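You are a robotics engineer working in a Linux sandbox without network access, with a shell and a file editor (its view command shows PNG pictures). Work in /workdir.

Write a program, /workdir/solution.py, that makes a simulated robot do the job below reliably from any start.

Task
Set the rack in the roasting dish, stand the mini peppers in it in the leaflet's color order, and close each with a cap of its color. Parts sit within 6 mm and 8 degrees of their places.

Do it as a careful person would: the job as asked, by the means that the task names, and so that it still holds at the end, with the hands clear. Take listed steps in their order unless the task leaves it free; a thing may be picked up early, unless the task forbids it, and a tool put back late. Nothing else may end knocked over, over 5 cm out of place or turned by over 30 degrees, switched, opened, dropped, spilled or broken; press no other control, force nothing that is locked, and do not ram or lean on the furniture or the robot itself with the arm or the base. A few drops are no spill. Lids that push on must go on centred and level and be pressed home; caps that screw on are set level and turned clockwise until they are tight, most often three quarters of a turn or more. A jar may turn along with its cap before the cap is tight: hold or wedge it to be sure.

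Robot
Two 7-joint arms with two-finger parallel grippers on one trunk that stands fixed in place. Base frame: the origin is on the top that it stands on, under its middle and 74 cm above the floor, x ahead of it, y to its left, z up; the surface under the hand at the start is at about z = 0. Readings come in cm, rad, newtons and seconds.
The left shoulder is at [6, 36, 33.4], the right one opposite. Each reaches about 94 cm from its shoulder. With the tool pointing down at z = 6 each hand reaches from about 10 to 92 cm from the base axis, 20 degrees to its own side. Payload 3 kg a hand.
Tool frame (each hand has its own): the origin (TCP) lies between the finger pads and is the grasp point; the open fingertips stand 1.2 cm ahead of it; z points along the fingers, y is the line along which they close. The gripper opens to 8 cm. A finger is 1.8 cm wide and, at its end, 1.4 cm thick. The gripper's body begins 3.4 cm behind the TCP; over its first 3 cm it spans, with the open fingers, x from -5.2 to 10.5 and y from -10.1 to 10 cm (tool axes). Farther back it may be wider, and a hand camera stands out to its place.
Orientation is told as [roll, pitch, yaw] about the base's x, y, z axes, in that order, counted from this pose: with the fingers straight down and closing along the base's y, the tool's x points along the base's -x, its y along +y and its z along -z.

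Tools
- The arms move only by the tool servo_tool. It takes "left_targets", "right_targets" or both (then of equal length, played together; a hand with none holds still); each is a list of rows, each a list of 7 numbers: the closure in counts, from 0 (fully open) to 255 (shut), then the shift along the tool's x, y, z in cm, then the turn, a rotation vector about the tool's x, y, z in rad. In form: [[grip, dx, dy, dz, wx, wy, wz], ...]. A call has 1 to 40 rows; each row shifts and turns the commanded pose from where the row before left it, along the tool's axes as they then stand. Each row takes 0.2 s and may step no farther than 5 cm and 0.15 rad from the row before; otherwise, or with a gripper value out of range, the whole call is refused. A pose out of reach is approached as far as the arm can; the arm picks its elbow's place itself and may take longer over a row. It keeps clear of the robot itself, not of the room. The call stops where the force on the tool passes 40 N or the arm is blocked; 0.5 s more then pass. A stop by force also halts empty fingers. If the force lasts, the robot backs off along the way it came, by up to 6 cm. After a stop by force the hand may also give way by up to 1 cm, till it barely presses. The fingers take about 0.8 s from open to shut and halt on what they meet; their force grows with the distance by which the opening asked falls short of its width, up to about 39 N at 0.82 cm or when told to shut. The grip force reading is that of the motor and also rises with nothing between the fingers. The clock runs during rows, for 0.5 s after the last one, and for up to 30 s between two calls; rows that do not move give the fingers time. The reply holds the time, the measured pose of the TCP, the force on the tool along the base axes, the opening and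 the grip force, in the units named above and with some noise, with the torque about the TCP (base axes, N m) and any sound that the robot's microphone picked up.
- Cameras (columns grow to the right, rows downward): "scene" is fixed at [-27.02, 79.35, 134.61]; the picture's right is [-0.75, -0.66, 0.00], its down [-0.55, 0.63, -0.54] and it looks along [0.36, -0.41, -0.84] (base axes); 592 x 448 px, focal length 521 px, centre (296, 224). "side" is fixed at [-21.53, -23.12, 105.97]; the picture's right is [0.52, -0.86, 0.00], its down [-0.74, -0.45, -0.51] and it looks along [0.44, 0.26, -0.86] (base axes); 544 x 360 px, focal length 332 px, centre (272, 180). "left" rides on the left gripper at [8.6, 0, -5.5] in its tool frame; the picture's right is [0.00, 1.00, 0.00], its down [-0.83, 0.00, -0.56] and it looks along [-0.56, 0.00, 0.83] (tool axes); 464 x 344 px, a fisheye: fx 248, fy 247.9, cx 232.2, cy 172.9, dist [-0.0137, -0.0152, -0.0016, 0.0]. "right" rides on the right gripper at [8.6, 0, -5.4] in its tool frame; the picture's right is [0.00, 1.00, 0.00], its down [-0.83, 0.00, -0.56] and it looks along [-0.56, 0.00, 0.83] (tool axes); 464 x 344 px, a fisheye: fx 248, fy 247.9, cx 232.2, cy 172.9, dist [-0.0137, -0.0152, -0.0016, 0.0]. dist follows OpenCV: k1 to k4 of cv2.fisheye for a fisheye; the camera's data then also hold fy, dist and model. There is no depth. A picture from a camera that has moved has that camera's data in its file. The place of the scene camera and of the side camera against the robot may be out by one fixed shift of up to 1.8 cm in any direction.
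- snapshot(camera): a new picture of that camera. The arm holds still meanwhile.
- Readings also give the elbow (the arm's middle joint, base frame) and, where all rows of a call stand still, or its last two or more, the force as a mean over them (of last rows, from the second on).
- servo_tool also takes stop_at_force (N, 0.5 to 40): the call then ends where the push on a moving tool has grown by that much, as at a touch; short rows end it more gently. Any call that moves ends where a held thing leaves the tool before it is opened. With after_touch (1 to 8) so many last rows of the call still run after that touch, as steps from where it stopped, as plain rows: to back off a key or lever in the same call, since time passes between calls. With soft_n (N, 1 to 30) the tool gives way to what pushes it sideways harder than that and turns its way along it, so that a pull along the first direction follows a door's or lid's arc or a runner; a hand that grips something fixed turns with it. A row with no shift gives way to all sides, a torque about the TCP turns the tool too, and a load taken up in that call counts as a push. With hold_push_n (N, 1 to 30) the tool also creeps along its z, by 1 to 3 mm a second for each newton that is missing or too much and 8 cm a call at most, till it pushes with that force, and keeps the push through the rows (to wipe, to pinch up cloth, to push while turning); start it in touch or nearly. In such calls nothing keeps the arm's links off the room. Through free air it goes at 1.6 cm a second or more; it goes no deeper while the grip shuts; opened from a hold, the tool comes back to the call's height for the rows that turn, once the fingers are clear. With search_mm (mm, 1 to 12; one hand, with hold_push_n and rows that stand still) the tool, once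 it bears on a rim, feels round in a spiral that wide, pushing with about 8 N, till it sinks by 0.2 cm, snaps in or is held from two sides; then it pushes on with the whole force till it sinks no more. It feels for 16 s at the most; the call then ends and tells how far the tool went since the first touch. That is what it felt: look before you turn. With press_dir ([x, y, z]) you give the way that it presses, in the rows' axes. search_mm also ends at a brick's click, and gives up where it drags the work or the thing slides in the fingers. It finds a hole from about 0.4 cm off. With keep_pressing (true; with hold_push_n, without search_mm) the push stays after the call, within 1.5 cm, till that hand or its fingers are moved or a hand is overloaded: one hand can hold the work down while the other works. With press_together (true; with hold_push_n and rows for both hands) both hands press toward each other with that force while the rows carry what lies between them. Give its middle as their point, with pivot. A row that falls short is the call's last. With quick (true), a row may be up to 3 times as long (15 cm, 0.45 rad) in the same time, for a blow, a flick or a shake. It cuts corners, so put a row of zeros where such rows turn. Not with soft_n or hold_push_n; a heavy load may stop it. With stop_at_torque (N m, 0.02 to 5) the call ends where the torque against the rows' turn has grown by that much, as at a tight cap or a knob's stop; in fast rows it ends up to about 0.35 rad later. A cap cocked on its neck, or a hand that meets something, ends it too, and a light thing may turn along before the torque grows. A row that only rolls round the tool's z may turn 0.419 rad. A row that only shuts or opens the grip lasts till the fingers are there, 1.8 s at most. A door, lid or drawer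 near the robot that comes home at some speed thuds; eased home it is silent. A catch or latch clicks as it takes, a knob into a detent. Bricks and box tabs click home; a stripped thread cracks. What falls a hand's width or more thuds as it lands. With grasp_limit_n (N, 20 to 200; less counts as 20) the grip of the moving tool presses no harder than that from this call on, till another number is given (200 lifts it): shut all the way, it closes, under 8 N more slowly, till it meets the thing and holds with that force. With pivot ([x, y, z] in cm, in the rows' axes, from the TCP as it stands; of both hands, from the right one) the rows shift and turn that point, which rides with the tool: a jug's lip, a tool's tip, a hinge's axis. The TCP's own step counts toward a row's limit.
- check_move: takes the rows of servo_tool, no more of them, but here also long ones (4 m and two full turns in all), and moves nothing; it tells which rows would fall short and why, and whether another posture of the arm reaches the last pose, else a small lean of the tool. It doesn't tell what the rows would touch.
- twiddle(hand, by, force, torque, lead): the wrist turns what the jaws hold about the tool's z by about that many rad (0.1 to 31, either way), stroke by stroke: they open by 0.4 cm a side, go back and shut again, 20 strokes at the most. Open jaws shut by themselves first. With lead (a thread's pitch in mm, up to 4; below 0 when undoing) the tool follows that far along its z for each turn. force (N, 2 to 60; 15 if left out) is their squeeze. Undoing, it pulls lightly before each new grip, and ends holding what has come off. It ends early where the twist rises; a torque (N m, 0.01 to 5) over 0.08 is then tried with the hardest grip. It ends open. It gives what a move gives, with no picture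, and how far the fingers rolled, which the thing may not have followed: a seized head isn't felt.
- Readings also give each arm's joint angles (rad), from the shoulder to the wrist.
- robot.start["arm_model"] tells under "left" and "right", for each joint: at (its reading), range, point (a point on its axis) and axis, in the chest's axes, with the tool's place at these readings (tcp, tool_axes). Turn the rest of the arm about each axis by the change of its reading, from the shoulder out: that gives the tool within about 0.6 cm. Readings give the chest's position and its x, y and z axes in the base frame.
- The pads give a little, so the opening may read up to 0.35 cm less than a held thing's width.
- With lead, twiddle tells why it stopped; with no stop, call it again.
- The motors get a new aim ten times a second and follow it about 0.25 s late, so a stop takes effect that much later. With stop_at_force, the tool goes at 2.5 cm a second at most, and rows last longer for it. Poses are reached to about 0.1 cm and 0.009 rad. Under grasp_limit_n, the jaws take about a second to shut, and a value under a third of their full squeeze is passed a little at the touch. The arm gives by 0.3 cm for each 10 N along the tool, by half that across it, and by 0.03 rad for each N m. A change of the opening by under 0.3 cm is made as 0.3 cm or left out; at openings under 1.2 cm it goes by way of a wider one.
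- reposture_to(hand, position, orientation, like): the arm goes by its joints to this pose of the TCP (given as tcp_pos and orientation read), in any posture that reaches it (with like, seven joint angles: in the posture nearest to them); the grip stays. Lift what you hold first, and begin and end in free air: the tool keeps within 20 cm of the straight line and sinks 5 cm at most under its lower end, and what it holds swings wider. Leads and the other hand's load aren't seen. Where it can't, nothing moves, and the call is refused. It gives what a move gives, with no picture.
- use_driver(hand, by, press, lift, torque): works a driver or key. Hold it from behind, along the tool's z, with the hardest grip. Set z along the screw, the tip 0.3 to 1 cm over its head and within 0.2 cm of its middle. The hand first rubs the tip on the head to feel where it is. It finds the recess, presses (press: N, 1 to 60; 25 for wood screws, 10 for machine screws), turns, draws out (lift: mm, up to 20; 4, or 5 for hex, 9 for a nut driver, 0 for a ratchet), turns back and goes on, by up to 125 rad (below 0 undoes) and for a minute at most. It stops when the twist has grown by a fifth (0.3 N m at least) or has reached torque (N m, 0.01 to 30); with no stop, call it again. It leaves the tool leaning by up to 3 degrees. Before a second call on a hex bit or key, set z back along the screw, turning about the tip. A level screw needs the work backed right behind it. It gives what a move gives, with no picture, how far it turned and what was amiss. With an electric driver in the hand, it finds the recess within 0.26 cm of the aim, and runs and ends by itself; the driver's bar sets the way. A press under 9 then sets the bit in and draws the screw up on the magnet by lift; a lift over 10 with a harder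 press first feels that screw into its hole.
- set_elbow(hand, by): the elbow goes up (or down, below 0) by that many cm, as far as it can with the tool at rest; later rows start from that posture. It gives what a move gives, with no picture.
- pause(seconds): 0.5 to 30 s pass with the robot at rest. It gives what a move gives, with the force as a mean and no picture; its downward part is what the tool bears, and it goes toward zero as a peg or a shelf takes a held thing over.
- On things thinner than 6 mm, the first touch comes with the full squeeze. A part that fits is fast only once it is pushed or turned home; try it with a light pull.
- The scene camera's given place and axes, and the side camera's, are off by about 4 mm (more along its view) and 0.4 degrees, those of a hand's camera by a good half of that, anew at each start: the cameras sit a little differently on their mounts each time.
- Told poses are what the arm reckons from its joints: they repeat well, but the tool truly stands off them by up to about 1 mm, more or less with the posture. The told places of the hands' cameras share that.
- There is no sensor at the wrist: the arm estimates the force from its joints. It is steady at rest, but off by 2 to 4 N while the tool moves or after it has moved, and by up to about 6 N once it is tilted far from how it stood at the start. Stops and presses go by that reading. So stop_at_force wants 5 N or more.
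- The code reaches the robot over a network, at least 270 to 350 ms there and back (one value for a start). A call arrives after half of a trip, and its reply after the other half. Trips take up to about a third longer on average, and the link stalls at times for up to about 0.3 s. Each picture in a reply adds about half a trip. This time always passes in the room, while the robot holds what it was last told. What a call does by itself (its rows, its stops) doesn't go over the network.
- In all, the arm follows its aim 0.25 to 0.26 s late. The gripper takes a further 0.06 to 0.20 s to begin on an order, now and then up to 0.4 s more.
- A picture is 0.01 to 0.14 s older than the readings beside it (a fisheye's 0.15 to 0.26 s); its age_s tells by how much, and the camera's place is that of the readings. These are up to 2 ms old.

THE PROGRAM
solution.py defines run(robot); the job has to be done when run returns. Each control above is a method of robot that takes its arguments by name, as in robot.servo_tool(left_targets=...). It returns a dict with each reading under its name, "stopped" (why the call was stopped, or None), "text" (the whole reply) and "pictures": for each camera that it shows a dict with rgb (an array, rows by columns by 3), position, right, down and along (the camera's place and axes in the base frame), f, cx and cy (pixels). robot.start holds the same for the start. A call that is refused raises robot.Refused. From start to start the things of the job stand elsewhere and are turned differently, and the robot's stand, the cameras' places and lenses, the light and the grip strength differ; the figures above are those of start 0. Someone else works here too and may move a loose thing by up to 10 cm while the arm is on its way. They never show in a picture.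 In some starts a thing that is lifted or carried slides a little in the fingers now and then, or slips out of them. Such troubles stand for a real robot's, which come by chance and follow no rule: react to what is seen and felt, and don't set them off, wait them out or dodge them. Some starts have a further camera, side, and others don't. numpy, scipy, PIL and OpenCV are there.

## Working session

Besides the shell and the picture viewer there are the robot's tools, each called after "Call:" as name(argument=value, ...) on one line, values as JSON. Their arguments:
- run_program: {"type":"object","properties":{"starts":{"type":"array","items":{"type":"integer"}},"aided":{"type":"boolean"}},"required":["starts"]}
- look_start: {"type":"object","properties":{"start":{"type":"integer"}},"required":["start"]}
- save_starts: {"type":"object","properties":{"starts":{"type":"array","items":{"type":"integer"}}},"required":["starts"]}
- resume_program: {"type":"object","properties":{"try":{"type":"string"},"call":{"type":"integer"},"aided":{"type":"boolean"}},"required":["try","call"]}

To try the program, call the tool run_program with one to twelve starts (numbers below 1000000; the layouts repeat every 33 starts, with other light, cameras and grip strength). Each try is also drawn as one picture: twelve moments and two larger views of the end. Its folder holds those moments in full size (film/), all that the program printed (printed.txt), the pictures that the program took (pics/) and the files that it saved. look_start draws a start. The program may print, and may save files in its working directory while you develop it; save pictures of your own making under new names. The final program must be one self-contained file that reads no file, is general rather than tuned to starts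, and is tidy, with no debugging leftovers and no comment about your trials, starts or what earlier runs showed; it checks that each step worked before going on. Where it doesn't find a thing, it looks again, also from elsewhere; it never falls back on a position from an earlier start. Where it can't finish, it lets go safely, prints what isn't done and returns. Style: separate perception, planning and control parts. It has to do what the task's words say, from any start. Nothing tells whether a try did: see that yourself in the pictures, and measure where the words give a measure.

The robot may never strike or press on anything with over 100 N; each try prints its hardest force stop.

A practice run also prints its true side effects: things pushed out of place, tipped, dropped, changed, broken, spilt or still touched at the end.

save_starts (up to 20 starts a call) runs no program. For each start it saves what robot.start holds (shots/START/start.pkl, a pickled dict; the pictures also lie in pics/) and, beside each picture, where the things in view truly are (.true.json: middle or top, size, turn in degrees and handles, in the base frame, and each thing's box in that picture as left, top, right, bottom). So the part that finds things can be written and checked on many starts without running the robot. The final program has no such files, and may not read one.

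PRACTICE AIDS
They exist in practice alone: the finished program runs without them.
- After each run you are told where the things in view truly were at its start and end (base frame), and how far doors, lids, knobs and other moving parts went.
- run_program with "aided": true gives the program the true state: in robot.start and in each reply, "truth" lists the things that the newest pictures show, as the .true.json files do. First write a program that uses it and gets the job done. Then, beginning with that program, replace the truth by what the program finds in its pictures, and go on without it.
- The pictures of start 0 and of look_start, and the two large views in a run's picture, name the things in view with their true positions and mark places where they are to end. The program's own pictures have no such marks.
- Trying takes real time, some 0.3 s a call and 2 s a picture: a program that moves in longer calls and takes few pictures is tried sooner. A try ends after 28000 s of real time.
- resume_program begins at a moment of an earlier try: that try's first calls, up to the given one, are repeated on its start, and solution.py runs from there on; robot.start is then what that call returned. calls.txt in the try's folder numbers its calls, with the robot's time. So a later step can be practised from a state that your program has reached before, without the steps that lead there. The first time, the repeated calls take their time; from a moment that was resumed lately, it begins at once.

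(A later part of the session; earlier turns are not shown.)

```bash
cd /workdir && cat src/70_control.py; cat dev/judge.py
```

```text
# ----------------------------------------------------------------------------------------------
# Control
# ----------------------------------------------------------------------------------------------

FULL_GAP, SHUT = 8.0, 255


class Control:
    """Moves the arms and the fingers, and checks that they went where they were sent."""

    def __init__(self, robot):
        self.robot = robot
        self.arms = {hand: Arm(robot.start, hand) for hand in HANDS}
        self.state = robot.start
        self.closure = dict.fromkeys(HANDS, 0)

    def tool(self, hand):
        rotation = Rotation.from_euler("xyz", self.state[f"{hand}_orientation"]).as_matrix() @ TOOL_DOWN
        return pose(self.state[f"{hand}_tcp_pos"], rotation)

    def postures(self):
        return {hand: np.array(self.state[f"{hand}_joint angles"], float) for hand in HANDS}

    def gap(self, hand):
        return self.state[f"{hand}_finger_gap"]

    def stopped_by(self, *reasons):
        return any(reason in (self.state.get("stopped") or "") for reason in reasons)

    def lost_hold(self):
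        return self.stopped_by("left the tool")

    def bumped(self):
        return self.stopped_by("passed its limit", "was blocked")

    def picture(self, hand):
        return self.robot.snapshot(camera=hand)["pictures"][hand]

    def servo(self, hand, rows, **options):
        self.state = self.robot.servo_tool(**{f"{hand}_targets": [[float(v) for v in row] for row in rows]}, **options)

    def rows_to(self, hand, goal, step):
        now = self.tool(hand)
        shift = goal[:3, 3] - now[:3, 3]
        spin = Rotation.from_matrix(now[:3, :3].T @ goal[:3, :3]).as_rotvec()
        count = int(np.clip(np.ceil(max(np.linalg.norm(shift) / step, np.linalg.norm(spin) / 0.1)), 1, 38))
        frames = now[:3, :3] @ Rotation.from_rotvec(np.outer(np.arange(count) / count, spin)).as_matrix()
        return [[self.closure[hand], *(shift / count) @ frame, *spin / count] for frame in frames]

    def slide(self, hand, goal):
        """Move the tool in a straight line through free air."""
        self.servo(hand, self.rows_to(hand, goal, 1.5))

    def lower(self, hand, goal, touch):
        """Move the tool down to the goal, stopping at a touch. Gives how far above it it ended."""
        self.servo(hand, self.rows_to(hand, goal, 0.4), stop_at_force=touch)
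        return self.tool(hand)[2, 3] - goal[2, 3]

    def repose(self, hand, q):
        """Go to the posture by the joints. Returns False if the robot refuses that."""
        goal = self.arms[hand].forward(q)[0]
        orientation = Rotation.from_matrix(goal[:3, :3] @ TOOL_DOWN).as_euler("xyz")
        try:
            self.state = self.robot.reposture_to(hand=hand, position=goal[:3, 3].tolist(),
                                                 orientation=orientation.tolist(), like=q.tolist())
        except self.robot.Refused:
            return False
        return True

    def open(self, hand, gap=FULL_GAP):
        closure = round(SHUT * (1 - gap / FULL_GAP))
        if closure != self.closure[hand]:
            self.closure[hand] = closure
            self.servo(hand, [[closure, 0, 0, 0, 0, 0, 0]])

    def close(self, hand, force):
        self.closure[hand] = SHUT
        self.servo(hand, [[SHUT, 0, 0, 0, 0, 0, 0]], grasp_limit_n=force)
        return self.gap(hand)


"""errors at the end of aided runs, from the truth in the last pictures"""
import sys;sys.path.insert(0,'/workdir/dev')
from ov import *
np.set_printoptions(precision=2,suppress=True,linewidth=200)
def judge(run):
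    D=getlog(run);T=None
    for t,h,r in D['log'][::-1][:4]:
        if r.get('truth') and (T is None or len(r['truth'])>len(T)): T=r['truth']
    if not T: return print(run,'no truth')
    d=worldat(D,len(D['log']));g=lambda n:[t for t in T if n in t['name']]
    def P(t,ref):
        y=np.radians(t['yaw']);e=(S.yaw_of(ref)-y+np.pi/2)%np.pi-np.pi/2
        return S.flat_pose(*t['centre'][:2],y+np.clip(e,-0.0087,0.0087))
    dish,rack=P(g('dish')[0],d['dish']),P(g('rack')[0],d['rack'])
    def miss(F,ts): return np.array([np.linalg.norm(S.to_local(F,t['centre'])[:2]-S.HOLES,axis=1).min() for t in ts])
    pe,ca=g('mini'),g('cap');rel=np.array([min(np.linalg.norm(np.subtract(c['centre'],p['centre'])[:2]) for p in pe) for c in ca])
    f=lambda a:'%.2f/%.2f'%(np.median(a),a.max()) if len(a) else '-'
    print(run,'rack',S.to_local(dish,rack[:3,3])[:2],'%.1f'%np.degrees(S.yaw_of(np.linalg.inv(dish)@rack)),'| n',len(pe),len(ca),'pepper/rack',f(miss(rack,pe)),'/dish',f(miss(dish,pe)),'| cap/pepper',f(rel[rel<3]),'/rack',f(miss(rack,ca)),'/dish',f(miss(dish,ca)),
      'z',sorted({t['centre'][2] for t in pe+ca}),'tilt',max(t['tilt'] for t in pe+ca),'dish err',S.to_local(dish,d['dish'][:3,3])[:2])
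if __name__=='__main__':
    for r in sys.argv[1:]: judge(r.replace('runs/',''))
```

```bash
cd /workdir && cat src/00_head.py src/10_model.py; cat src/25_things.py
```

```text
"""Dish of stuffed peppers: rack into the dish, peppers into the rack, caps onto the peppers.

The file has four parts: perception (hand-camera pictures to poses), planning (postures, grasps
and collision-free paths), control (moves and grips that are checked) and the job itself.
Lengths are in cm and angles in rad, in the base frame unless a comment says otherwise.
"""
from contextlib import suppress
from dataclasses import dataclass, field, replace
from functools import lru_cache, partial
from itertools import filterfalse
from operator import itemgetter

import cv2
import numpy as np
from scipy.linalg import block_diag
from scipy.ndimage import gaussian_filter1d, map_coordinates
from scipy.sparse.csgraph import dijkstra
from scipy.spatial.transform import Rotation

HANDS = ("left", "right")
UP = np.array([0.0, 0.0, 1.0])
TOOL_DOWN = np.diag([-1.0, 1.0, -1.0])


class StepFailed(Exception):
    """A step did not work out; the job looks again and goes on from what it sees."""


class NoWay(StepFailed):
    """An arm can't get to a posture."""


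def other_hand(hand):
    return HANDS[1 - HANDS.index(hand)]


# ----------------------------------------------------------------------------------------------
# Geometry
# ----------------------------------------------------------------------------------------------

def unit(v):
    return v / (np.linalg.norm(v, axis=-1, keepdims=True) + 1e-12)


def dot(a, b):
    return np.sum(a * b, axis=-1)


def turn(axis, angle):
    """Rotation matrices about one unit axis, for any array of angles."""
    x, y, z = axis
    cross = np.array([[0.0, -z, y], [z, 0.0, -x], [-y, x, 0.0]])
    angle = np.asarray(angle, float)[..., None, None]
    return np.eye(3) + np.sin(angle) * cross + (1 - np.cos(angle)) * (cross @ cross)


def pose(position=(0, 0, 0), rotation=np.eye(3)):
    """Homogeneous transforms from positions and rotation matrices (broadcast together)."""
    position, rotation = np.asarray(position, float), np.asarray(rotation, float)
    out = np.zeros(np.broadcast_shapes(position.shape[:-1], rotation.shape[:-2]) + (4, 4))
    out[..., :3, :3], out[..., :3, 3], out[..., 3, 3] = rotation, position, 1.0
    return out


def flat_pose(x, y, yaw, z=0.0):
    return pose(np.stack(np.broadcast_arrays(x, y, z), -1), turn(UP, yaw))


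def axis_pose(position, axis):
    """A pose with its z along the axis and, unless that is upright, its y level."""
    axis = unit(np.asarray(axis, float))
    heading = turn(UP, np.arctan2(axis[1], axis[0]))
    return pose(position, heading @ turn((0, 1, 0), np.arccos(np.clip(axis[2], -1, 1))))


def nudged(T, change):
    """The pose shifted by change[:3] and turned about its own origin by change[3:]."""
    change = np.asarray(change, float)
    return pose(T[:3, 3] + change[..., :3], Rotation.from_rotvec(change[..., 3:]).as_matrix() @ T[:3, :3])


def raised(T, height):
    out = np.array(T)
    out[..., 2, 3] += height
    return out


def apply(T, points):
    return np.asarray(points, float) @ np.swapaxes(T[..., :3, :3], -1, -2) + T[..., None, :3, 3]


def to_local(T, points):
    return (np.asarray(points, float) - T[:3, 3]) @ T[:3, :3]


def within(T, half, points):
    return np.all(np.abs(to_local(T, points)[..., :2]) < half, -1)


def yaw_of(T):
    return np.arctan2(T[1, 0], T[0, 0])


def tilt_of(T):
    return np.arccos(np.clip(T[2, 2], -1, 1))


def angle_about(axis, start, end):
    """The turn about the axis that takes one direction closest to another."""
    return np.arctan2(dot(np.cross(start, end), axis), dot(start, end) - dot(start, axis) * dot(end, axis))


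def grid(*axes):
    return np.stack(np.meshgrid(*axes, indexing="ij"), -1).reshape(-1, len(axes)).astype(float)


def circle(count):
    angles = np.arange(count) * 2 * np.pi / count
    return np.stack([np.cos(angles), np.sin(angles), np.zeros(count)], -1)


# ----------------------------------------------------------------------------------------------
# The things of the job
# ----------------------------------------------------------------------------------------------

COLOURS = ("red", "orange", "yellow", "green")

DISH_HALF, DISH_RIM, DISH_FLOOR, DISH_WALL = (17.25, 9.5), 3.4, 0.4, 0.3
RACK_HALF, RACK_TOP = (16.65, 8.9), 2.4
KNOB_RADIUS, KNOB_TOP = 0.87, 5.0
HOLES, HOLE_RADIUS = grid((4.3, -4.3), (12.0, 4.0, -4.0, -12.0))[:, ::-1], 2.55
BOARD_HALVES, BOARD_TOP = ((16.4, 8.95), (15.85, 8.0)), 1.0
SHEET_WIDTH, SHEET_HEIGHT, SHEET_LEAN, SHEET_FOOT = 42.0, 29.7, np.radians(25), 20.0
PLAN_SCALE = (0.304, 0.318)     # of the leaflet's drawing of the rack from above


@dataclass(frozen=True, eq=False)
class Shape:
    """A kind of part. Its origin is the middle of its bottom, and its z points to its top."""
    name: str
    middle: float           # height of its middle
    profile: tuple = ()     # (height, radius) of the coloured skin, which has four lobes
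    rests: tuple = (0.0,)   # tilts at which it lies still


RACK = Shape("rack", RACK_TOP)
PEPPER = Shape("pepper", 2.9, ((0.0, 1.25), (0.35, 1.74), (1.1, 2.07), (2.4, 2.36), (4.2, 2.55), (5.6, 2.5)),
               rests=(0.0, np.radians(85), np.pi))
CAP = Shape("cap", 1.2, ((0.7, 2.39), (1.2, 2.37), (1.67, 2.11), (2.03, 1.42)),
            rests=(0.0, np.radians(27), np.radians(130)))
PLUG, CALYX, STEM = ((0.0, 1.35), (0.7, 1.65)), ((1.9, 1.0),), ((2.2, 0.5), (3.9, 0.8))
PEPPER_HEIGHT, LOBES = 5.6, 0.028
PEPPER_LEAN, CAP_LEAN = 0.7, 0.9    # of one that has toppled against the edge of a hole, or between peppers
MOUTH = ((PEPPER_HEIGHT, 1.94),)


@dataclass(eq=False)
class Part:
    shape: Shape
    colour: str
    pose: np.ndarray
    views: list = field(default_factory=list)   # the latest pictures that show it at this pose
    score: float = 0.0                          # how well it matched them, up to 1
    proven: bool = False                        # seen well from two places, or held
    tint: float = 0.0                           # the evidence that it is orange rather than red

    @property
    def centre(self):
        return self.pose[:3, 3] + self.shape.middle * self.pose[:3, 2]

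    @property
    def oddness(self):
        """From 0 at a tilt at which the part lies still to 1 at one at which it needs a prop."""
        return np.clip(np.abs(np.array(self.shape.rests) - tilt_of(self.pose)).min() / 0.3 - 0.5, 0, 1)

    @property
    def credit(self):
        return self.score - 0.15 * self.oddness

    def become(self, other):
        vars(self).update(vars(other))

    def add_tint(self, tint):
        self.tint += tint
        if self.colour in ("red", "orange"):
            self.colour = "orange" if self.tint > 0 else "red"

    def __str__(self):
        return f"{self.colour} {self.shape.name}"


def atop(pepper):
    """The pose of a cap that closes an upright pepper."""
    mouth = apply(pepper.pose, [(0, 0, PEPPER_HEIGHT)])[0]
    return flat_pose(*mouth[:2], yaw_of(pepper.pose), DISH_FLOOR + PEPPER_HEIGHT - PLUG[1][0])


@dataclass
class World:
    """What is known of the table. Dish, rack and boards have their x along their long side."""
    corner: np.ndarray = field(default_factory=lambda: np.array([66.0, -51.0]))
    leaflet: np.ndarray = None
    order: list = None                              # the colour of each hole
    dish: np.ndarray = None
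    rack: np.ndarray = None                         # None while it is carried
    boards: list = field(default_factory=list)      # (half sizes, pose)
    parts: list = field(default_factory=list)       # the peppers and caps that are not being carried
    doubts: set = field(default_factory=set)        # "dish" or "rack", if it may have been moved

    def without(self, part):
        return replace(self, rack=None if part.shape is RACK else self.rack,
                       parts=[other for other in self.parts if other is not part])

    def rack_part(self):
        return Part(RACK, "steel", self.rack)

    def rack_seated(self):
        if self.rack is None:
            return False
        miss = to_local(self.dish, self.rack[:3, 3]) - DISH_FLOOR * UP
        return np.all(np.abs(miss) < (0.9, 0.9, 0.3)) and tilt_of(self.rack) < 0.02

    def rack_seat(self, rack):
        """Where the rack belongs, the same way round as at a pose that it has."""
        return self.dish @ flat_pose(0, 0, np.pi * (dot(rack[:3, 0], self.dish[:3, 0]) < 0), DISH_FLOOR)

    def in_dish(self, part):
        return within(self.dish, DISH_HALF, part.centre)

    def over_the_rack(self, point):
        return self.rack is not None and within(self.rack, RACK_HALF, point)

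    def over_a_hole(self, point, play=1.5):
        return np.linalg.norm(to_local(self.rack, point)[:2] - HOLES, axis=1).min() < play

    def in_a_hole(self, part):
        """Whether the part is a pepper that stands on the dish's floor in one of the rack's holes."""
        return (part.shape is PEPPER and self.rack_seated() and tilt_of(part.pose) < 0.25
                and part.pose[2, 3] < DISH_FLOOR + 1.0 and self.over_a_hole(part.centre, 1.2))

    def filled(self):
        """Whether peppers stand in the rack; it then can only move along with the dish."""
        return any(map(self.in_a_hole, self.parts))

    def is_capped(self, part):
        return part.shape is PEPPER and any(
            cap.shape is CAP and np.linalg.norm(to_local(part.pose, cap.centre) - (PEPPER_HEIGHT + 0.5) * UP) < 2.0
            for cap in self.parts)

    def pepper_under(self, part):
        """If the part is a cap that sits on a pepper in a hole, be it cocked: that pepper."""
        if part.shape is CAP and tilt_of(part.pose) < 0.6:
            for pepper in filter(self.in_a_hole, self.parts):
                if np.linalg.norm(to_local(atop(pepper), part.centre) - CAP.middle * UP) < 1.5:
                    return pepper
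        return None

    def seat(self, shape, hole):
        """Where the pepper of a hole belongs, or its cap."""
        if shape is PEPPER:
            return flat_pose(*apply(self.rack, [(*HOLES[hole], 0)])[0, :2], yaw_of(self.rack), DISH_FLOOR)
        return atop(self.seated(PEPPER, hole))

    def aim(self, shape, hole):
        """A seat, shifted within its play so that the offsets of rack, pepper and cap don't add up."""
        seat = self.seat(shape, hole)
        shifts = apply(self.dish, np.c_[HOLES, np.zeros(len(HOLES))]) - seat[:3, 3] * (1, 1, 0)
        shift = 0.5 * min(shifts, key=np.linalg.norm)
        return pose(shift * min(1.0, 0.15 / (np.linalg.norm(shift) + 1e-9))) @ seat

    def seated(self, shape, hole):
        """The part that sits as it should at a hole, or None."""
        if not self.rack_seated() or (shape is CAP and not self.seated(PEPPER, hole)):
            return None
        seat = self.seat(shape, hole)
        for part in self.parts:
            miss = part.centre - apply(seat, [(0, 0, shape.middle)])[0]
            if (part.shape is shape and part.colour == self.order[hole] and np.linalg.norm(miss[:2]) < 0.9
                    and abs(miss[2]) < 0.5 and tilt_of(part.pose) < np.radians(8)):
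                return part
        return None

    def open_holes(self, shape):
        return [hole for hole in range(len(HOLES)) if not self.seated(shape, hole)]

    def loose(self, shape):
        """The proven parts of a shape that have yet to be placed: of each colour the likeliest two in all."""
        placed = [self.seated(shape, hole) for hole in range(len(HOLES))]
        loose = []
        for colour in COLOURS:
            alike = [part for part in self.parts if part.shape is shape and part.colour == colour]
            alike.sort(key=lambda part: (part not in placed, not part.proven, -part.score))
            loose += [part for part in alike[:self.order.count(colour)] if part.proven and part not in placed]
        return loose

    def strays(self):
        """The parts that have fallen into the dish, but neither into a hole nor onto a pepper."""
        return [part for shape in (PEPPER, CAP) for part in self.loose(shape)
                if self.in_dish(part) and not (self.in_a_hole(part) or self.pepper_under(part))]

    def missing(self, shape):
        return len(self.open_holes(shape)) - len(self.loose(shape))

    def next_shape(self):
        if not self.rack_seated():
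            return RACK
        return PEPPER if self.open_holes(PEPPER) else CAP

    def undone(self):
        if self.order is None:
            return ["the rack", "all peppers", "all caps"]
        return ["the rack"] * (not self.rack_seated()) + [
            f"{self.order[hole]} {shape.name} {hole + 1}" for shape in (PEPPER, CAP) for hole in self.open_holes(shape)]

# ----------------------------------------------------------------------------------------------
# Perception: dish, rack, boards, leaflet and walls
# ----------------------------------------------------------------------------------------------

ON_TABLE = springs((30, 30, 1e-3), (1e-4, 1e-4, 1.0))
MOUNT_PLAY = springs((0.3, 0.3, 0.6), (1e-4, 1e-4, 0.005))     # how a camera's play shifts what it sees
HANDLE_SHIFT = 2.6


@dataclass(frozen=True, eq=False)
class Outline:
    """Edges of a rigid thing. Each row has a point, the way along the edge and the way out."""
    edges: np.ndarray
    signal: str             # the map that is higher inside the edges, if any
    walled: bool = False    # whether walls go down from the edges and blur those that face the camera

    def at(self, T):
        """The edges' points and the ways along and out of them, for any array of poses."""
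        along, out = (self.edges[:, column] @ np.swapaxes(T[..., :3, :3], -1, -2) for column in (1, 2))
        return apply(T, self.edges[:, 0]), along, out


def side(start, end, out, spacing=1.0):
    start, end = np.array(start, float), np.array(end, float)
    points = np.linspace(start, end, int(np.linalg.norm(end - start) / spacing) + 1)
    return np.stack(np.broadcast_arrays(points, unit(end - start), np.array(out, float)), 1)


def rectangle(half, z, corner=1.0):
    x, y = half
    return np.concatenate([edge for s in (1, -1) for edge in (
        side((corner - x, s * y, z), (x - corner, s * y, z), (0, s, 0)),
        side((s * x, corner - y, z), (s * x, y - corner, z), (s, 0, 0)))])


def hole_edges():
    ring = circle(16)
    return np.concatenate([np.stack([(x, y, RACK_TOP) + HOLE_RADIUS * ring, np.cross(UP, ring), -ring], 1)
                           for x, y in HOLES])


def on_sheet(across, up):
    """Leaflet-frame points of the sheet, so far to the left of its middle and up from its foot."""
    return np.stack(np.broadcast_arrays(up * np.sin(SHEET_LEAN), across, up * np.cos(SHEET_LEAN)), -1)


def sheet_edges():
    half = SHEET_WIDTH / 2
    return np.concatenate([side(on_sheet(1 - half, 0), on_sheet(half - 1, 0), -on_sheet(0, 1))]
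                          + [side(on_sheet(s * half, 1), on_sheet(s * half, 16), (0, s, 0)) for s in (1, -1)])


DISH_EDGES = Outline(rectangle(DISH_HALF, DISH_RIM, 1.5), "pale", walled=True)
DISH_ENDS = Outline(np.concatenate([side((x, 0.6 * y, DISH_RIM), (x, y, DISH_RIM), (np.sign(x), 0, 0), spacing=0.25)
                                    for x, y in grid((-DISH_HALF[0], DISH_HALF[0]), (-8.0, 8.0))]), "pale")
RACK_EDGES = Outline(np.concatenate([rectangle(RACK_HALF, RACK_TOP), hole_edges()]), "pale")
RACK_EDGES_ANYWHERE, RACK_EDGES_IN_DISH = Outline(RACK_EDGES.edges, None), Outline(hole_edges(), None)
BOARD_EDGES = {half: Outline(rectangle(half, BOARD_TOP), "light", walled=True) for half in BOARD_HALVES}
SHEET_EDGES = Outline(sheet_edges(), "pale")
WALL_EDGES = Outline(np.concatenate([side((0, 2, 0), (0, 45, 0), (1, 0, 0)),
                                     side((-2, 0, 0), (-45, 0, 0), (0, -1, 0))]), "warm")


def outline_edges(outline, view, T, reach, covered):
    points, along, out = outline.at(T)
    sight = unit(points - view.eye)
    normals = unit(np.cross(along, sight))
    normals *= np.sign(dot(normals, out))[:, None]
    pixels = view.project(points[:, None] + normals[:, None] * np.array([-1, 0, 1])[:, None] * (reach + 0.2))
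    free = ~lookup(covered, pixels, outside=1).any(-1) & (sight[:, 2] < -0.45) & ~view.screened(points)
    if outline.walled:
        free &= dot(out, sight) * points[:, 2] > -0.15
    if free.sum() < 8:
        return None

    def contrast(spots):
        change = np.linalg.norm([falls(channel, spots) for channel in view.maps["rgb"]], axis=0)
        level = lookup(view.maps["rgb"][1], spots).mean(-1, keepdims=True) + 10
        if outline.signal is None:
            return change / level
        return change / level * ramp(gaussian_filter1d(falls(view.maps[outline.signal], spots), 3.0), -0.02, 0.06)

    return find_edges(view, points[free], normals[free], reach, contrast)


def cover(view):
    """Where the gripper or something colourful hides what lies behind."""
    return view.blind | view.carried | view.crowded | (view.maps["colours"][DULL] < 0.5)


def gather_outline(outline, views, T, reach):
    found = [outline_edges(outline, view, T, reach, cover(view)) for view in views]
    return [edges for edges in found if edges is not None]


def refine_outline(outline, views, T, stiffness=ON_TABLE, reaches=(1.5, 1.0, 0.6, 0.4, 0.3)):
    return fit_pose(T, partial(gather_outline, outline, views), lambda _: T, stiffness, reaches)


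def tally(outline, views, T, clarity=0.0):
    """At how many of the outline's points the pictures have an edge, and how many are in sight."""
    found = gather_outline(outline, views, T, 0.6)
    return (sum(np.sum((np.abs(edges.offsets) < 0.3) & (edges.clarity > clarity)) for edges in found),
            sum(len(edges.points) for edges in found))


def support(outline, views, T):
    hits, in_sight = tally(outline, views, T)
    return hits / (in_sight + 15)


def likeness(outline, views, T):
    """The support, allowing each picture's camera to sit a little off on its mount."""
    hits, in_sight = np.sum([tally(outline, [view], refine_outline(outline, [view], T, MOUNT_PLAY, (1.0, 0.6, 0.4)))
                             for view in views], 0)
    return hits / (in_sight + 15)


def contrasts(outline, view, spots, margin):
    """For each spot (x, y, yaw): the mean contrast across the outline's edges, at most 1."""
    coarse = replace(outline, edges=outline.edges[::3])
    signal = np.where(cover(view), np.nan, cv2.GaussianBlur(view.maps[outline.signal], (0, 0), 1.5))
    scores = []
    for chunk in np.array_split(spots, len(spots) // 2000 + 1):
        points, _, out = coarse.at(flat_pose(*chunk.T))
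        inside, outside = (lookup(signal, view.project(points + way * margin * out), np.nan) for way in (-1, 1))
        scores.append(np.mean(np.nan_to_num(np.clip((inside - outside) / 0.4, -1, 1)), -1))
    return np.concatenate(scores)


def clear_of(taken, spots):
    """The spots at which a board, the dish or the rack would not overlap others at the poses taken."""
    inner = apply(flat_pose(*spots.T), grid((-12, 0, 12), (-5, 0, 5), [0]))
    overlaps = [within(T, BOARD_HALVES[1], inner).any(-1) for T in taken if T is not None]
    return spots[~np.any(overlaps, 0)] if overlaps else spots


def locate(outline, views, spots):
    """The best pose on the table among and between the spots; None if no picture shows them."""
    between = grid(np.arange(-1.5, 1.6, 0.75), np.arange(-1.5, 1.6, 0.75), np.radians(np.arange(-5, 5.1, 2.5)))
    found = []
    for view in views:
        middles = apply(flat_pose(*spots.T), [outline.edges[:, 0].mean(0)])[:, 0]
        near = spots[np.linalg.norm(view.project(middles) - view.centre, axis=1) < 0.7 * view.focal[0]]
        for spot in near[np.argsort(-contrasts(outline, view, near, 1.6))[:6]] if len(near) else ():
            spot = spot + between[np.argmax(contrasts(outline, view, spot + between, 0.7))]
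            found.append(refine_outline(outline, views, flat_pose(*spot)))
    if not found:
        return None
    spots = np.array([(*T[:2, 3], yaw_of(T)) for T in found])
    shares = [likeness(outline, views, T) for T in found]
    return found[np.argmax(shares + np.mean([contrasts(outline, view, spots, 0.7) for view in views], 0))]


def find_corner(views):
    """Where the table's wood ends at the walls ahead and to the right."""
    def best(spots, margins):
        return spots[np.argmax(sum(contrasts(WALL_EDGES, view, spots, margin) for view in views for margin in margins))]

    rough = best(grid(np.arange(56, 100, 2), np.arange(-90, -40, 2), [0]), (1.6, 4.0))
    between = np.arange(-3, 3.1, 0.25)
    return best(rough + grid(between, between, [0]), (0.4, 0.8, 1.6))[:2]


def dish_merit(views, dish):
    """The support of a pose of the dish, plus the contrast at its ends beside the handles."""
    spot = np.array([(*dish[:2, 3], yaw_of(dish))])
    return support(DISH_EDGES, views, dish) + np.mean([contrasts(DISH_ENDS, view, spot, 0.7) for view in views])


def best_lengthwise(views, dish):
    """The dish here or a handle's length along, as a handle and the floor's edge look much like its ends."""
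    shifted = [refine_outline(DISH_EDGES, views, dish @ pose((shift, 0, 0)), reaches=(1.0, 0.6, 0.4, 0.3))
               for shift in (-HANDLE_SHIFT, HANDLE_SHIFT)]
    return max([dish, *shifted], key=partial(dish_merit, views))


def read_order(view, leaflet):
    """The colour of each hole in the leaflet's drawing from above, or None if it isn't clear."""
    middles = grid(np.arange(-17, 17, 0.2), np.arange(2, 22, 0.2))
    dots = HOLES * PLAN_SCALE * (-1, 1)
    gaps = np.vstack([dots + (1.2, 0), dots - (1.2, 0), dots * (1, 0)])
    ring = 0.4 * circle(8)[:, :2]

    def pixels(spots):
        return view.project(on_sheet(spots[..., 0], spots[..., 1]) @ leaflet[:3, :3].T + leaflet[:3, 3])

    vivid = (1 - view.maps["colours"][DULL]) * (1 - view.blind)
    in_dots = lookup(vivid, pixels(middles[:, None, None] + dots[:, None] + ring)).mean(-1)
    score = (in_dots.mean(1) + in_dots.min(1)) / 2 - lookup(vivid, pixels(middles[:, None] + gaps)).mean(1)
    if score.max() < 0.5:
        return None
    middle = middles[score > score.max() - 0.05].mean(0)
    u, v = (lookup(channel, pixels(middle + dots[:, None] + ring), order=1).mean(-1) for channel in view.maps["chroma"])
    by_hue = np.argsort(np.arctan2(v, u))
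    if np.diff(np.arctan2(v, u)[by_hue])[1::2].min() < 0.1:
        return None
    return [COLOURS[rank // 2] for rank in np.argsort(by_hue)]


def fit_mount(views, dish):
    """Fit a camera's place on its mount and the dish's pose to views of it: (merit, mount, dish)."""
    mount, stiffness = np.eye(4), block_diag(springs((0.3, 0.3, 0.45), (0.005, 0.005, 0.005)), ON_TABLE)
    remount(views, mount)
    for reach in (1.0, 0.7, 0.5, 0.4, 0.3, 0.3):
        found = gather_outline(DISH_EDGES, views, dish, reach)
        if not found:
            break
        rows = [np.c_[-e.levers(e.view.eye) @ np.kron(np.eye(2), e.view.told[:3, :3]), e.levers(dish[:3, 3])]
                for e in found]
        step = least_squares(np.vstack(rows), found, stiffness, np.r_[difference(np.eye(4), mount), np.zeros(6)], reach)
        mount, dish = nudged(mount, step[:6]), nudged(dish, step[6:])
        remount(views, mount)
    return dish_merit(views, dish), mount, dish


def calibrate(views, dish):
    """The camera's mount and the dish's pose that suit the views best, the dish's ends being in doubt."""
    fits = [fit_mount(views, dish @ pose((shift, 0, 0))) for shift in (0, -HANDLE_SHIFT, HANDLE_SHIFT)]
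    _, mount, dish = max(fits, key=lambda fit: fit[0])
    remount(views, mount)
    return mount, dish


def remount(views, mount):
    for view in views:
        view.frame = view.told @ mount
```

```bash
cd /workdir && cat src/60_transfer.py
```

```text
# ----------------------------------------------------------------------------------------------
# Planning: grips, and where to take a part next
# ----------------------------------------------------------------------------------------------

HOVER, LOW_HOVER, HOVER_PLAY = 9.0, 5.0, 3.0
LEVELS = np.array([0.0, 1.0, 2.5, 4.5, 6.5, HOVER])
SPINS = pose(rotation=turn(UP, np.radians(np.arange(0, 360, 15))))
RELEASE_PLAY, EASY_COST = 1.2, 9.0


@dataclass
class Grips:
    """Ways to hold a part across one width: tool poses in the part's frame, and their costs."""
    tools: np.ndarray
    width: float
    costs: np.ndarray


def side_grips(heights, width, contact, lean=0.0, straight_cost=0.0):
    """Grips across the part's axis at every pitch. The pads touch it contact ahead of the TCP;
    lean moves that spot toward the lower corner of pitched pads."""
    pitch, height = grid(np.radians(np.arange(-180, 180, 10)), heights).T
    turned = turn((0, 1, 0), pitch) @ TOOL_DOWN
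    spot = np.stack(np.broadcast_arrays(-lean * np.sin(pitch) * (np.cos(pitch) > 0), 0.0, contact), -1)
    tools = pose(np.outer(height, UP) - (turned @ spot[..., None])[..., 0], turned)
    return Grips(tools, width, 0.5 * np.abs(height - heights[0]) + straight_cost * (np.abs(np.sin(pitch)) < 0.1))


def knob_grips():
    grips = side_grips((4.0,), 2 * KNOB_RADIUS, 0.4)
    return Grips((SPINS[:, None] @ grips.tools).reshape(-1, 4, 4), grips.width, np.tile(grips.costs, len(SPINS)))


def end_grips():
    """Grips of a pepper from its bottom to its mouth, deep and shallow, at twice as many spins."""
    turned = [((0, 0, 1), (side, 0, 0), (0, side, 0)) for side in (1, -1)]
    tools = [pose(rotation=turn(UP, spin)) @ pose((-short, 0, PEPPER_HEIGHT / 2), turned)
             for short, spin in grid((0.2, 0.8), np.radians((0, 7.5)))]
    return Grips(np.concatenate(tools), PEPPER_HEIGHT, np.repeat((1.0, 2.0), 4))


# Pads that lie straight along a pepper's ribs are apt to cling to it.
GRIPS = {RACK: [knob_grips()], PEPPER: [side_grips((3.9, 4.5, 3.2), 4.9, 0.4, straight_cost=1.5), end_grips()],
         CAP: [side_grips((1.05,), 4.6, 0.7, lean=0.9)]}
HIGH_CAP_GRIPS = [side_grips((1.45,), 4.6, 0.7, lean=0.9)]      # they keep off the pepper under a cap


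def skewed_styles(amount, cost):
    skews = amount * np.array([(0.2, 0, 0), (-0.2, 0, 0), (0, 0, 0.25), (0, 0, -0.25)])
    return [(1.9, pose(rotation=skew), rise, cost + 1.5 * (rise < HOVER))
            for skew in Rotation.from_rotvec(skews).as_matrix() for rise in (HOVER, LOW_HOVER)]


# Ways to come at a part, in groups from roomy to cramped: (play of the fingers, their skew, rise, cost).
PICK_STYLES = ([(2.4, pose(), HOVER, 0.0), (1.4, pose(), HOVER, 1.0)],
               [(1.9, pose(), LOW_HOVER, 3.0)] + skewed_styles(1.0, 4.0), skewed_styles(1.8, 10.0))


@dataclass
class Stop:
    """One end of a transfer: the tool's pose, the posture a rise above it and the fingers' opening."""
    hand: str
    tool: np.ndarray
    hover: np.ndarray
    rise: float
    gap: float
    part_pose: np.ndarray
    cost: float
    skew: np.ndarray = field(default_factory=pose)      # of the fingers; the part turns by it as they close


@dataclass
class Transfer:
    part: Part
    pick: Stop
    place: Stop
    width: float
    cost: float


@dataclass
class Move:
    """A transfer and its end: a hole, one of some poses aside, or for the rack the dish."""
    transfer: Transfer
    hole: int = None
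    aside: np.ndarray = None
    bars: bool = False          # the part may well be in its place, but bars the way to another

    def goals(self, world, part):
        """The poses at which the part may be left as the world now stands; None if there is none."""
        if part.shape is RACK:
            return spun(RACK, world.rack_seat(part.pose))
        if not self.bars and any(part is world.seated(part.shape, hole) for hole in range(len(HOLES))):
            return None
        if self.aside is not None:
            return self.aside
        if part.shape is not world.next_shape() or part.colour != world.order[self.hole]:
            return None
        return spun(part.shape, world.aim(part.shape, self.hole))


def on_a_pepper(shape, T):
    return shape is CAP and T[2, 3] > DISH_FLOOR + RACK_TOP + 1.0


def spun(shape, T):
    """The poses that are as good as this one for a part of that shape."""
    if shape is RACK:
        return T[None]
    return (T if tilt_of(T) < 0.01 else axis_pose(T[:3, 3], T[:3, 2])) @ SPINS


def approaches(space, tools, gap, rise, shunned):
    """For each tool pose: the cost of coming down onto it from so far above, and the posture to start from."""
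    costs, hovers = np.full(len(tools), np.inf), np.zeros((len(tools), 7))
    spheres = hand_balls(gap)
    keep = np.flatnonzero((tools[:, 2, 2] < -0.3) & (np.abs(tools[:, 2, 1]) < 0.35))
    room = np.full(len(keep), np.inf)
    for level in LEVELS * rise / HOVER:
        here = space.hand_room(raised(tools[keep], level), spheres)
        room = np.minimum(room, here + (0.5 if level == 0 else 0))
        keep, room = keep[here > 0.1], room[here > 0.1]
    index, q, strain = space.stances(tools[keep], rolls=24)
    total = (strain + 0.5 * travel(q, space.q) + 4.0 * np.maximum(1.0 - room[index], 0) ** 2
             + 3.0 * (1 + tools[keep[index], 2, 2]) + 4.0 * np.abs(tools[keep[index], 2, 1])
             + 0.03 * np.maximum(-np.sign(space.arm.shoulder[1]) * tools[keep[index], 1, 3], 0))
    order = np.lexsort((total, index))
    best = order[np.arange(len(order)) - np.searchsorted(index[order], index[order]) < 3]
    index, q, total = keep[index[best]], q[best], total[best]
    if len(index) == 0:
        return costs, hovers
    above = raised(tools[index], rise)
    way_up = space.arm.follow(q, above)
    room = space.arm_room(way_up[:, 1::2]).min(1)
    reached = np.linalg.norm(space.arm.forward(way_up[:, -1])[0][:, :3, 3] - above[:, :3, 3], axis=1) < 0.2
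    total += 2.0 * np.maximum(travel(way_up[:, -1], q) - 0.6, 0) + 0.25 * np.maximum(2.0 - room, 0) ** 2
    total += 1.0 * ~space.arm.akin(way_up[:, -1], space.q, HOVER_PLAY)
    for posture in shunned:
        tool = space.arm.forward(posture)[0]
        alike = (np.abs(dot(above[:, :3, 1], tool[:3, 1])) > 0.9) & (dot(above[:, :3, 2], tool[:3, 2]) > 0.9)
        total += 2.5 * (alike & (np.linalg.norm(above[:, :3, 3] - tool[:3, 3], axis=1) < 2.5))
        total += 2.5 * (travel(way_up[:, -1], posture) < 0.4)
    good = np.flatnonzero(reached & (room > 0) & (space.arm.slack(way_up).min(1) > 0.1))
    for k in good[np.argsort(-total[good])]:
        costs[index[k]], hovers[index[k]] = total[k], way_up[k, -1]
    return costs, hovers


class Planner:
    """Plans transfers in a given world. The arm that isn't used is taken to be at rest."""

    def __init__(self, arms, postures, rests, shunned):
        self.arms, self.postures, self.rests, self.shunned = arms, postures, rests, shunned
        self.known_picks = {}

    def space(self, world, hand):
        return Space(self.arms, hand, {**self.rests, hand: self.postures[hand]}, world_solids(world))

    def stops(self, world, hand, poses, grips, gap, rise=HOVER):
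        """For each grip: the best stop with the part at one of the poses, or None."""
        tools, gap = poses[:, None] @ grips, min(gap, FULL_GAP)
        costs, hovers = approaches(self.space(world, hand), tools.reshape(-1, 4, 4), gap, rise, self.shunned[hand])
        costs, hovers = costs.reshape(tools.shape[:2]), hovers.reshape(*tools.shape[:2], 7)
        return [Stop(hand, tools[i, j], hovers[i, j], rise, gap, poses[i], costs[i, j])
                if costs[i, j] < np.inf else None for j, i in enumerate(costs.argmin(0))]

    def picks(self, world, hand, part, grips):
        """For each grip: the best stop that takes the part, in the roomiest style that can."""
        def stops(play, skew, rise, cost):
            return [stop and replace(stop, cost=stop.cost + cost, skew=skew)
                    for stop in self.stops(world, hand, poses, grips.tools @ skew, grips.width + play, rise)]

        key = (hand, part, id(grips))
        if key not in self.known_picks:
            poses = spun(part.shape, part.pose)
            if on_a_pepper(part.shape, part.pose):
                poses = poses[np.abs(poses[:, 2, 1]) < 0.13]    # both pads level with its rim
            for styles in PICK_STYLES:
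                self.known_picks[key] = [cheapest(alike) for alike in zip(*(stops(*style) for style in styles))]
                if any(self.known_picks[key]) or part.shape is RACK:
                    break
        return self.known_picks[key]

    def places(self, world, hand, part, grips, width, goals):
        """For each grip: the best stop that leaves the part at one of the goals."""
        world = world.without(part)
        others = [solid for other in world.parts for solid in part_solids(other)]
        lowered = np.stack([placed(raised(goals, level), part_balls(part.shape)) for level in LEVELS])
        free = clearance(others, lowered).min(0) > -0.3
        if not free.any():
            return [None] * len(grips)
        return self.stops(world, hand, goals[free], grips, width + RELEASE_PLAY)

    def place(self, world, hand, part, grip, width, goals):
        """The best stop for a part that is held; a pepper or a cap may lean a little, as it rights itself."""
        if part.shape is RACK:
            return self.places(world, hand, part, grip[None], width, goals)[0]
        grip = pose(rotation=turn(UP, np.pi / 2 - np.arctan2(grip[1, 1], grip[0, 1]))) @ grip
        middle = part.shape.middle * UP
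        for angles in ((0.0,), (-0.06, 0.06), (-0.12, 0.12)):
            leans = pose(middle, turn((0, 1, 0), angles)) @ pose(-middle)
            stop = cheapest(self.places(world, hand, part, leans @ grip, width, goals))
            if stop:
                return stop
        return None

    def can_place(self, world, part, goals):
        """Whether any grip at all could leave the part at one of the goals."""
        return any(any(self.places(world, hand, part, grips.tools, grips.width, goals))
                   for grips in GRIPS[part.shape] for hand in HANDS)

    def transfer(self, world, part, goals, hands=HANDS):
        """The cheapest way to carry the part to one of the goals in one go: (pick, place, width)."""
        best, least = None, np.inf
        ways = HIGH_CAP_GRIPS if on_a_pepper(part.shape, part.pose) else GRIPS[part.shape]
        for hand in hands:
            reach = np.linalg.norm(np.vstack([part.centre, goals[0, :3, 3]]) - self.arms[hand].shoulder, axis=1)
            for grips in ways if reach.max() < 94 else ():
                picks = self.picks(world, hand, part, grips)
                usable = [j for j, pick in enumerate(picks) if pick]
                places = self.places(world, hand, part, grips.tools[usable], grips.width, goals) if usable else ()
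                for j, place in zip(usable, places):
                    cost = picks[j].cost + grips.costs[j] + place.cost if place else np.inf
                    if cost < least:
                        best, least = Transfer(part, picks[j], place, grips.width, cost), cost
        return best

    def way(self, world, part, goals, stages, limit):
        """The first transfer on a way to the goals with so many stops between, and its goals."""
        if stages == 0:
            transfer = self.transfer(world, part, goals)
            return (transfer, goals) if transfer and transfer.cost < limit else None
        for between in set_down_poses(world, part, self.arms, goals[0, :3, 3], upright=stages == 1):
            transfer = self.transfer(world, part, between)
            if transfer and transfer.cost < limit:
                moved = replace(part, pose=come_to_rest(part, transfer.place.part_pose))
                later = replace(world, parts=world.without(part).parts + [moved])
                if self.way(later, moved, goals, stages - 1, limit):
                    return transfer, between
        return None

    def next_move(self, world):
        """The handiest move that brings the job on; failing that, one that gets a part out of the way."""
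        shape = world.next_shape()
        if shape is RACK:
            in_the_way = [part for part in world.parts if world.in_dish(part) or world.over_the_rack(part.centre)]
            transfer = self.transfer(world, world.rack_part(), spun(RACK, world.rack_seat(world.rack)))
            return self.move_aside(world, in_the_way) or (transfer and Move(transfer))
        for stray in world.strays():
            if move := self.move_aside(world, [stray]) or self.make_way_to(world, stray):
                return move
        holes = sorted(world.open_holes(shape), key=lambda hole: min(
            np.linalg.norm(world.seat(PEPPER, hole)[:2, 3] - arm.shoulder[:2]) for arm in self.arms.values()))
        pairs = [(part, hole) for hole in holes for part in world.loose(shape) if part.colour == world.order[hole]]
        for stages, limit in ((0, EASY_COST), (1, EASY_COST), (0, 2 * EASY_COST), (1, 2 * EASY_COST),
                              (2, 2 * EASY_COST), (0, np.inf), (1, np.inf), (2, np.inf)):
            for part, hole in list(pairs):
                goals = spun(shape, world.aim(shape, hole))
                if (stages, limit) == (1, EASY_COST) and not self.can_place(world, part, goals):
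                    pairs.remove((part, hole))
                elif way := self.way(world, part, goals, stages, limit):
                    return Move(way[0], aside=way[1]) if stages else Move(way[0], hole=hole)
        return self.move_aside(world, sorted(world.loose(shape), key=world.in_dish, reverse=True))

    def move_aside(self, world, parts):
        for part in parts:
            for upright in (True, False):
                for goals in set_down_poses(world, part, self.arms, part.centre, upright):
                    transfer = self.transfer(world, part, goals)
                    if transfer:
                        return Move(transfer, aside=goals)
        return None

    def make_way_to(self, world, stray):
        """A move that takes away what most bars the hand from a part in the dish, if that is of any use."""
        alone = replace(stray)
        move = self.move_aside(replace(world, parts=[alone, *filterfalse(world.in_dish, world.parts)]), [alone])
        if move is None:
            return None
        pick = move.transfer.pick
        path = np.stack([placed(raised(pick.tool, level), hand_balls(pick.gap)) for level in LEVELS])
        room = {part: clearance(part_solids(part), path).min() for part in world.without(stray).parts
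                if world.in_dish(part) and not world.is_capped(part)}
        move = self.move_aside(world, [part for part in sorted(room, key=room.get) if room[part] < 1.0])
        return move and replace(move, bars=True)


def cheapest(stops):
    return min(filter(None, stops), key=lambda stop: stop.cost, default=None)


def come_to_rest(part, T):
    """Where a part that is let go at a pose ends: a slightly tilted one rights itself."""
    if tilt_of(T) > 1.2:
        return T
    return pose((*T[:2, 3], body_points(replace(part, pose=T))[:, 2].min()))


def free_spots(world, part, arms, toward, count=5):
    """Level, roomy spots (x, y, height) on or beside the boards, handy for a part bound for a point.
    If both arms reach none of the best, one that they do is added."""
    spots = grid(np.arange(16, 62, 2), np.arange(-56, 84, 2), [0])
    near, level = np.zeros(len(spots), bool), np.ones(len(spots), bool)
    for half, board in world.boards:
        inside = within(board, np.array(half) - 3.0, spots)
        near |= within(board, np.array(half) + (4.0, 14.0), spots)
        level &= inside | ~within(board, np.array(half) + 4.5, spots)
        spots[inside, 2] = BOARD_TOP
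    spots = spots[near & level]
    obstacles = world_solids(replace(world.without(part), boards=[]))[1:]
    room = clearance(obstacles, balls(spots + 2.5 * UP, 2.6)[:, None], limit=10.0)
    radius = np.array([np.linalg.norm(spots[:, :2] - arm.shoulder[:2], axis=1) for arm in arms.values()])
    cost = (0.03 * (np.linalg.norm(spots - part.centre, axis=1) + np.linalg.norm(spots - toward, axis=1))
            - 0.4 * room + 0.15 * np.maximum(34 - radius.min(0), 0))
    shared, chosen = radius.max(0) < 65, []
    for i in np.argsort(cost):
        wanted = len(chosen) < count or shared[i] and not shared[chosen].any()
        if wanted and room[i] > 2.5 and np.all(np.linalg.norm(spots[chosen] - spots[i], axis=1) > 9.0):
            chosen.append(i)
    return spots[chosen]


def resting_at(part, spot, tilt, headings):
    """Poses of a part that just touches a spot with its axis so far tilted toward the headings."""
    T = pose(rotation=turn((0, 1, 0), tilt))
    lowest, centre = body_points(replace(part, pose=T))[:, 2].min(), replace(part, pose=T).centre
    T[:3, 3] = -centre[0], 0, -lowest
    return pose(spot) @ headings @ T


def set_down_poses(world, part, arms, toward, upright):
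    """Sets of poses, best first, at which a part could be put down to take it anew."""
    spots = free_spots(world, part, arms, toward)
    if upright:
        for tilt in (0.0, 0.25) if part.shape is PEPPER else (0.0, 0.45, 0.9):
            for spot in spots:
                yield np.concatenate([resting_at(part, spot, way * tilt, SPINS) for way in {1, -1 if tilt else 1}])
    else:
        tilt = PEPPER.rests[1] if part.shape is PEPPER else CAP.rests[2]
        for spot in spots[:3]:
            for heading in SPINS[::4]:
                yield spun(part.shape, resting_at(part, spot, tilt, heading))
```

```bash
cd /workdir && head -c 1500 runs/040_start311/calls.txt; echo; grep -n -i -E "stop|touch" runs/040_start311/calls.txt | head -60 | cut -c1-220; cat dev/tr.sh; cat dev/build.py
```

```text
1 2.0 s reposture_to
2 2.3 s snapshot
3 4.8 s reposture_to
4 5.1 s snapshot
5 8.5 s reposture_to
6 8.8 s snapshot
7 18.0 s reposture_to
8 20.1 s reposture_to
9 22.1 s reposture_to
10 22.4 s snapshot
11 24.9 s reposture_to
12 27.0 s reposture_to
13 27.3 s snapshot
14 29.8 s reposture_to
15 30.2 s snapshot
16 32.7 s reposture_to
17 33.0 s snapshot
18 36.5 s reposture_to
19 39.4 s reposture_to
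20 42.3 s reposture_to
21 42.6 s snapshot
22 45.1 s reposture_to
23 45.5 s snapshot
24 48.3 s reposture_to
25 48.6 s snapshot
26 55.0 s reposture_to
27 57.8 s reposture_to
28 58.1 s snapshot
29 60.5 s reposture_to
30 62.5 s reposture_to
31 62.9 s snapshot
32 66.0 s reposture_to
33 68.2 s reposture_to
34 68.6 s snapshot
35 71.3 s reposture_to
36 71.7 s snapshot
37 74.3 s reposture_to
38 76.5 s reposture_to
39 77.9 s servo_tool
40 78.2 s snapshot
41 80.3 s servo_tool
42 84.2 s servo_tool
43 85.6 s servo_tool
44 87.7 s servo_tool
45 88.0 s snapshot
46 90.7 s reposture_to
47 91.1 s snapshot
48 94.5 s reposture_to
49 94.9 s snapshot
50 96.5 s servo_tool
51 100.9 s servo_tool
52 102.2 s servo_tool
53 104.2 s servo_tool
54 104.6 s snapshot
55 108.6 s reposture_to
56 110.9 s reposture_to
57 113.1 s reposture_to
58 114.6 s servo_tool
59 114.9 s snapshot
60 117.1 s servo_tool
61 121.1 s servo_tool
62 123.0 s servo_tool
63 125.0 s servo_tool
64 127.2 s reposture_to
65 129.3 s reposture_to
66 129.7 s snapshot
67 131.5 s reposture_to
68 131.9 s snapshot
69 133.4 s servo_tool
70 137.8 s servo_tool
71 13
#!/bin/bash
# tr.sh RUN from to [width]
awk -F'[# ]' -v a=$2 -v b=$3 '/^#/{on=($2>=a && $2<=b)} on' /workdir/runs/$1/trace.txt | sed -E 's/ dish\[[^]]*\]//; s/ rack\[[^]]*\]//; s/ t[0-9]+ c[0-9]+ +/ /; s/, /,/g; s/take_in -> //' | cut -c1-${4:-190}
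import sys,glob
s=''.join(open(f).read() for f in sorted(glob.glob('/workdir/src/*.py'))).rstrip('\n')+'\n'
open('/workdir/dev/sol.py','w').write(s)
if len(sys.argv)>1:
    for f in sys.argv[1:]:
        if f!='final': s+='\n\n'+open(f'/workdir/dev/{f}.py').read()
    open('/workdir/solution.py','w').write(s)
```

```bash
cd /workdir && python3 dev/build.py logwrap && wc -l solution.py; cat dev/logwrap.py
```

```text
2700 solution.py
import pickle as _pk, time as _tm, traceback as _tb, builtins as _bi
_run = run
_OUT = []
def _t(*a):
    _OUT.append('#%d t%.0f c%.0f ' % (LOG.n, LOG.state['t'], _tm.process_time() - _T0) + ' '.join(str(x) for x in a))
def print(*a):
    _t('PRINT', *a); _bi.print('#%d' % LOG.n, *a)
def _r(x, n=1): return np.round(np.asarray(x, float), n).tolist()
def _p(p): return '%s c%s tilt%.0f s%.2f v%d' % (p, _r(p.centre, 2), np.degrees(tilt_of(p.pose)), p.score, len(p.views)) + ('' if p.proven else ' UNPROVEN')
def _stop(s): return '%s tcp%s z%s cost%.1f' % (s.hand, _r(s.tool[:3, 3]), _r(s.tool[:3, 2], 2), s.cost)
class _Logged:
    def __init__(s, r):
        s._r = r; s.start = r.start; s.Refused = r.Refused; s.log = []; s.state = r.start; s.n = 0; s.worlds = {}; s.qs = {}; s.likes = {}
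    def __getattr__(s, name):
        def call(**kw):
            s.n += 1
            if 'like' in kw: s.likes[s.n] = kw['like']
            try: rep = getattr(s._r, name)(**kw)
            except s.Refused as e:
                _t('REFUSED', name, kw.get('hand'), _r(kw.get('position', 0)), _r(kw.get('like', 0), 2), e); raise
            if 'left_tcp_pos' in rep: s.state = rep; s.qs[s.n] = {h: rep[h + '_joint angles'] for h in HANDS}
            h = kw.get('hand') or kw.get('camera') or ('left' if 'left_targets' in kw else 'right')
            if name != 'snapshot':
                _t('  ', name[:5], h, _r(rep[h + '_tcp_pos'], 2), 'gap', rep[h + '_finger_gap'], 'F', _r(rep[h + '_ft_force']),
                   {k: v for k, v in kw.items() if k not in ('left_targets', 'right_targets', 'hand', 'position', 'orientation', 'like')} or '',
                   'dq%s' % _r(np.array(rep[h + '_joint angles']) - kw['like'], 1) if 'like' in kw and np.abs(np.array(rep[h + '_joint angles']) - kw['like']).max() > 0.15 else '',
                   'STOP ' + rep['stopped'][:150] if rep.get('stopped') else '')
            extra = [l for l in rep['text'].split('\n') if not l.startswith(('left', 'right', 'chest', 't:', 'head', 'taken', 'stopped', 'stops so far', 'hardest press'))]
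            if extra: _t('TEXT', extra)
            if name == 'snapshot':
                rep['state'] = {k: v for k, v in s.state.items() if k not in ('pictures', 'truth', 'text', 'arm_model')}
                s.log.append(('#%d' % s.n, kw['camera'], rep))
            return rep
        return call
def _wrap(cls, name, before=None, after=None):
    f = getattr(cls, name)
    def g(self, *a, **k):
        m = before and before(self, *a, **k)
        if m is not None: _t(name, m)
        out = f(self, *a, **k)
        if after:
            m = after(self, out, *a, **k)
            if m is not None: _t(name, '->', m)
        return out
    setattr(cls, name, g)
def _dump(job):
    w = job.world
    return dict(corner=w.corner, leaflet=w.leaflet, order=w.order, dish=w.dish, rack=w.rack, boards=list(w.boards), mounts=dict(job.mounts),
                parts=[(p.shape.name, p.colour, p.pose, p.score, len(p.views)) for p in w.parts],
                load=job.load and (job.load.part.shape.name, job.load.part.colour, job.carried().pose, job.load.part.score))
def _after_look(job, view, *a, **k):
    LOG.worlds[len(LOG.log) - 1] = _dump(job); w = job.world
    m = 'pic%d %dP %dC dish%s' % (len(LOG.log) - 1, sum(p.shape is PEPPER for p in w.parts), sum(p.shape is CAP for p in w.parts), _r([*w.dish[:2, 3], np.degrees(yaw_of(w.dish))], 2))
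    if w.rack is not None: m += ' rack%s' % _r([*w.rack[:3, 3], np.degrees(yaw_of(w.rack))], 2)
    if job.load: m += ' LOAD ' + _p(job.carried()) + ' intool%s' % _r(job.load.in_tool[:3, 3], 2)
    return m
_wrap(Job, 'take_in', after=_after_look)
_wrap(Job, 'clear_up', before=lambda j: str(j.world.doubts) + _after_look(j, None) if j.world.doubts else None)
_wrap(Job, 'survey', after=lambda j, o: '\n   '.join([str(j.world.order)] + [_p(p) for p in j.world.parts]))
_wrap(Job, 'take', before=lambda j, t, *a: _p(t.part) + ' | ' + _stop(t.pick) + ' | ' + _stop(t.place))
_wrap(Job, 'release', before=lambda j, *a: _p(j.carried()))
_wrap(Job, 'plan_place', after=lambda j, o, *a: _stop(o) if o else 'None')
_wrap(Job, 'search', before=lambda j, *a: '')
_wrap(Planner, 'next_move', after=lambda j, o, *a: o and '%s hole %s cost %.1f' % (o.transfer.part, o.hole, o.transfer.cost))
_wrap(Job, 'stand_back', before=lambda j: '\n   '.join([''] + [_p(p) for p in j.world.parts]))
def run(robot):
    global LOG, _T0
    LOG = _Logged(robot); _T0 = _tm.process_time()
    try: _run(LOG)
    except Exception: print(_tb.format_exc()[-1200:])
    finally:
        _pk.dump(dict(start=robot.start, log=LOG.log, worlds=LOG.worlds, qs=LOG.qs, likes=LOG.likes), open('log.pkl', 'wb')); open('trace.txt', 'w').write('\n'.join(_OUT) + '\n')
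        _bi.print('cpu %.0f' % (_tm.process_time() - _T0), 'pics', len(LOG.log), 't', LOG.state['t'], 'MB', __import__('resource').getrusage(0).ru_maxrss >> 10)
```

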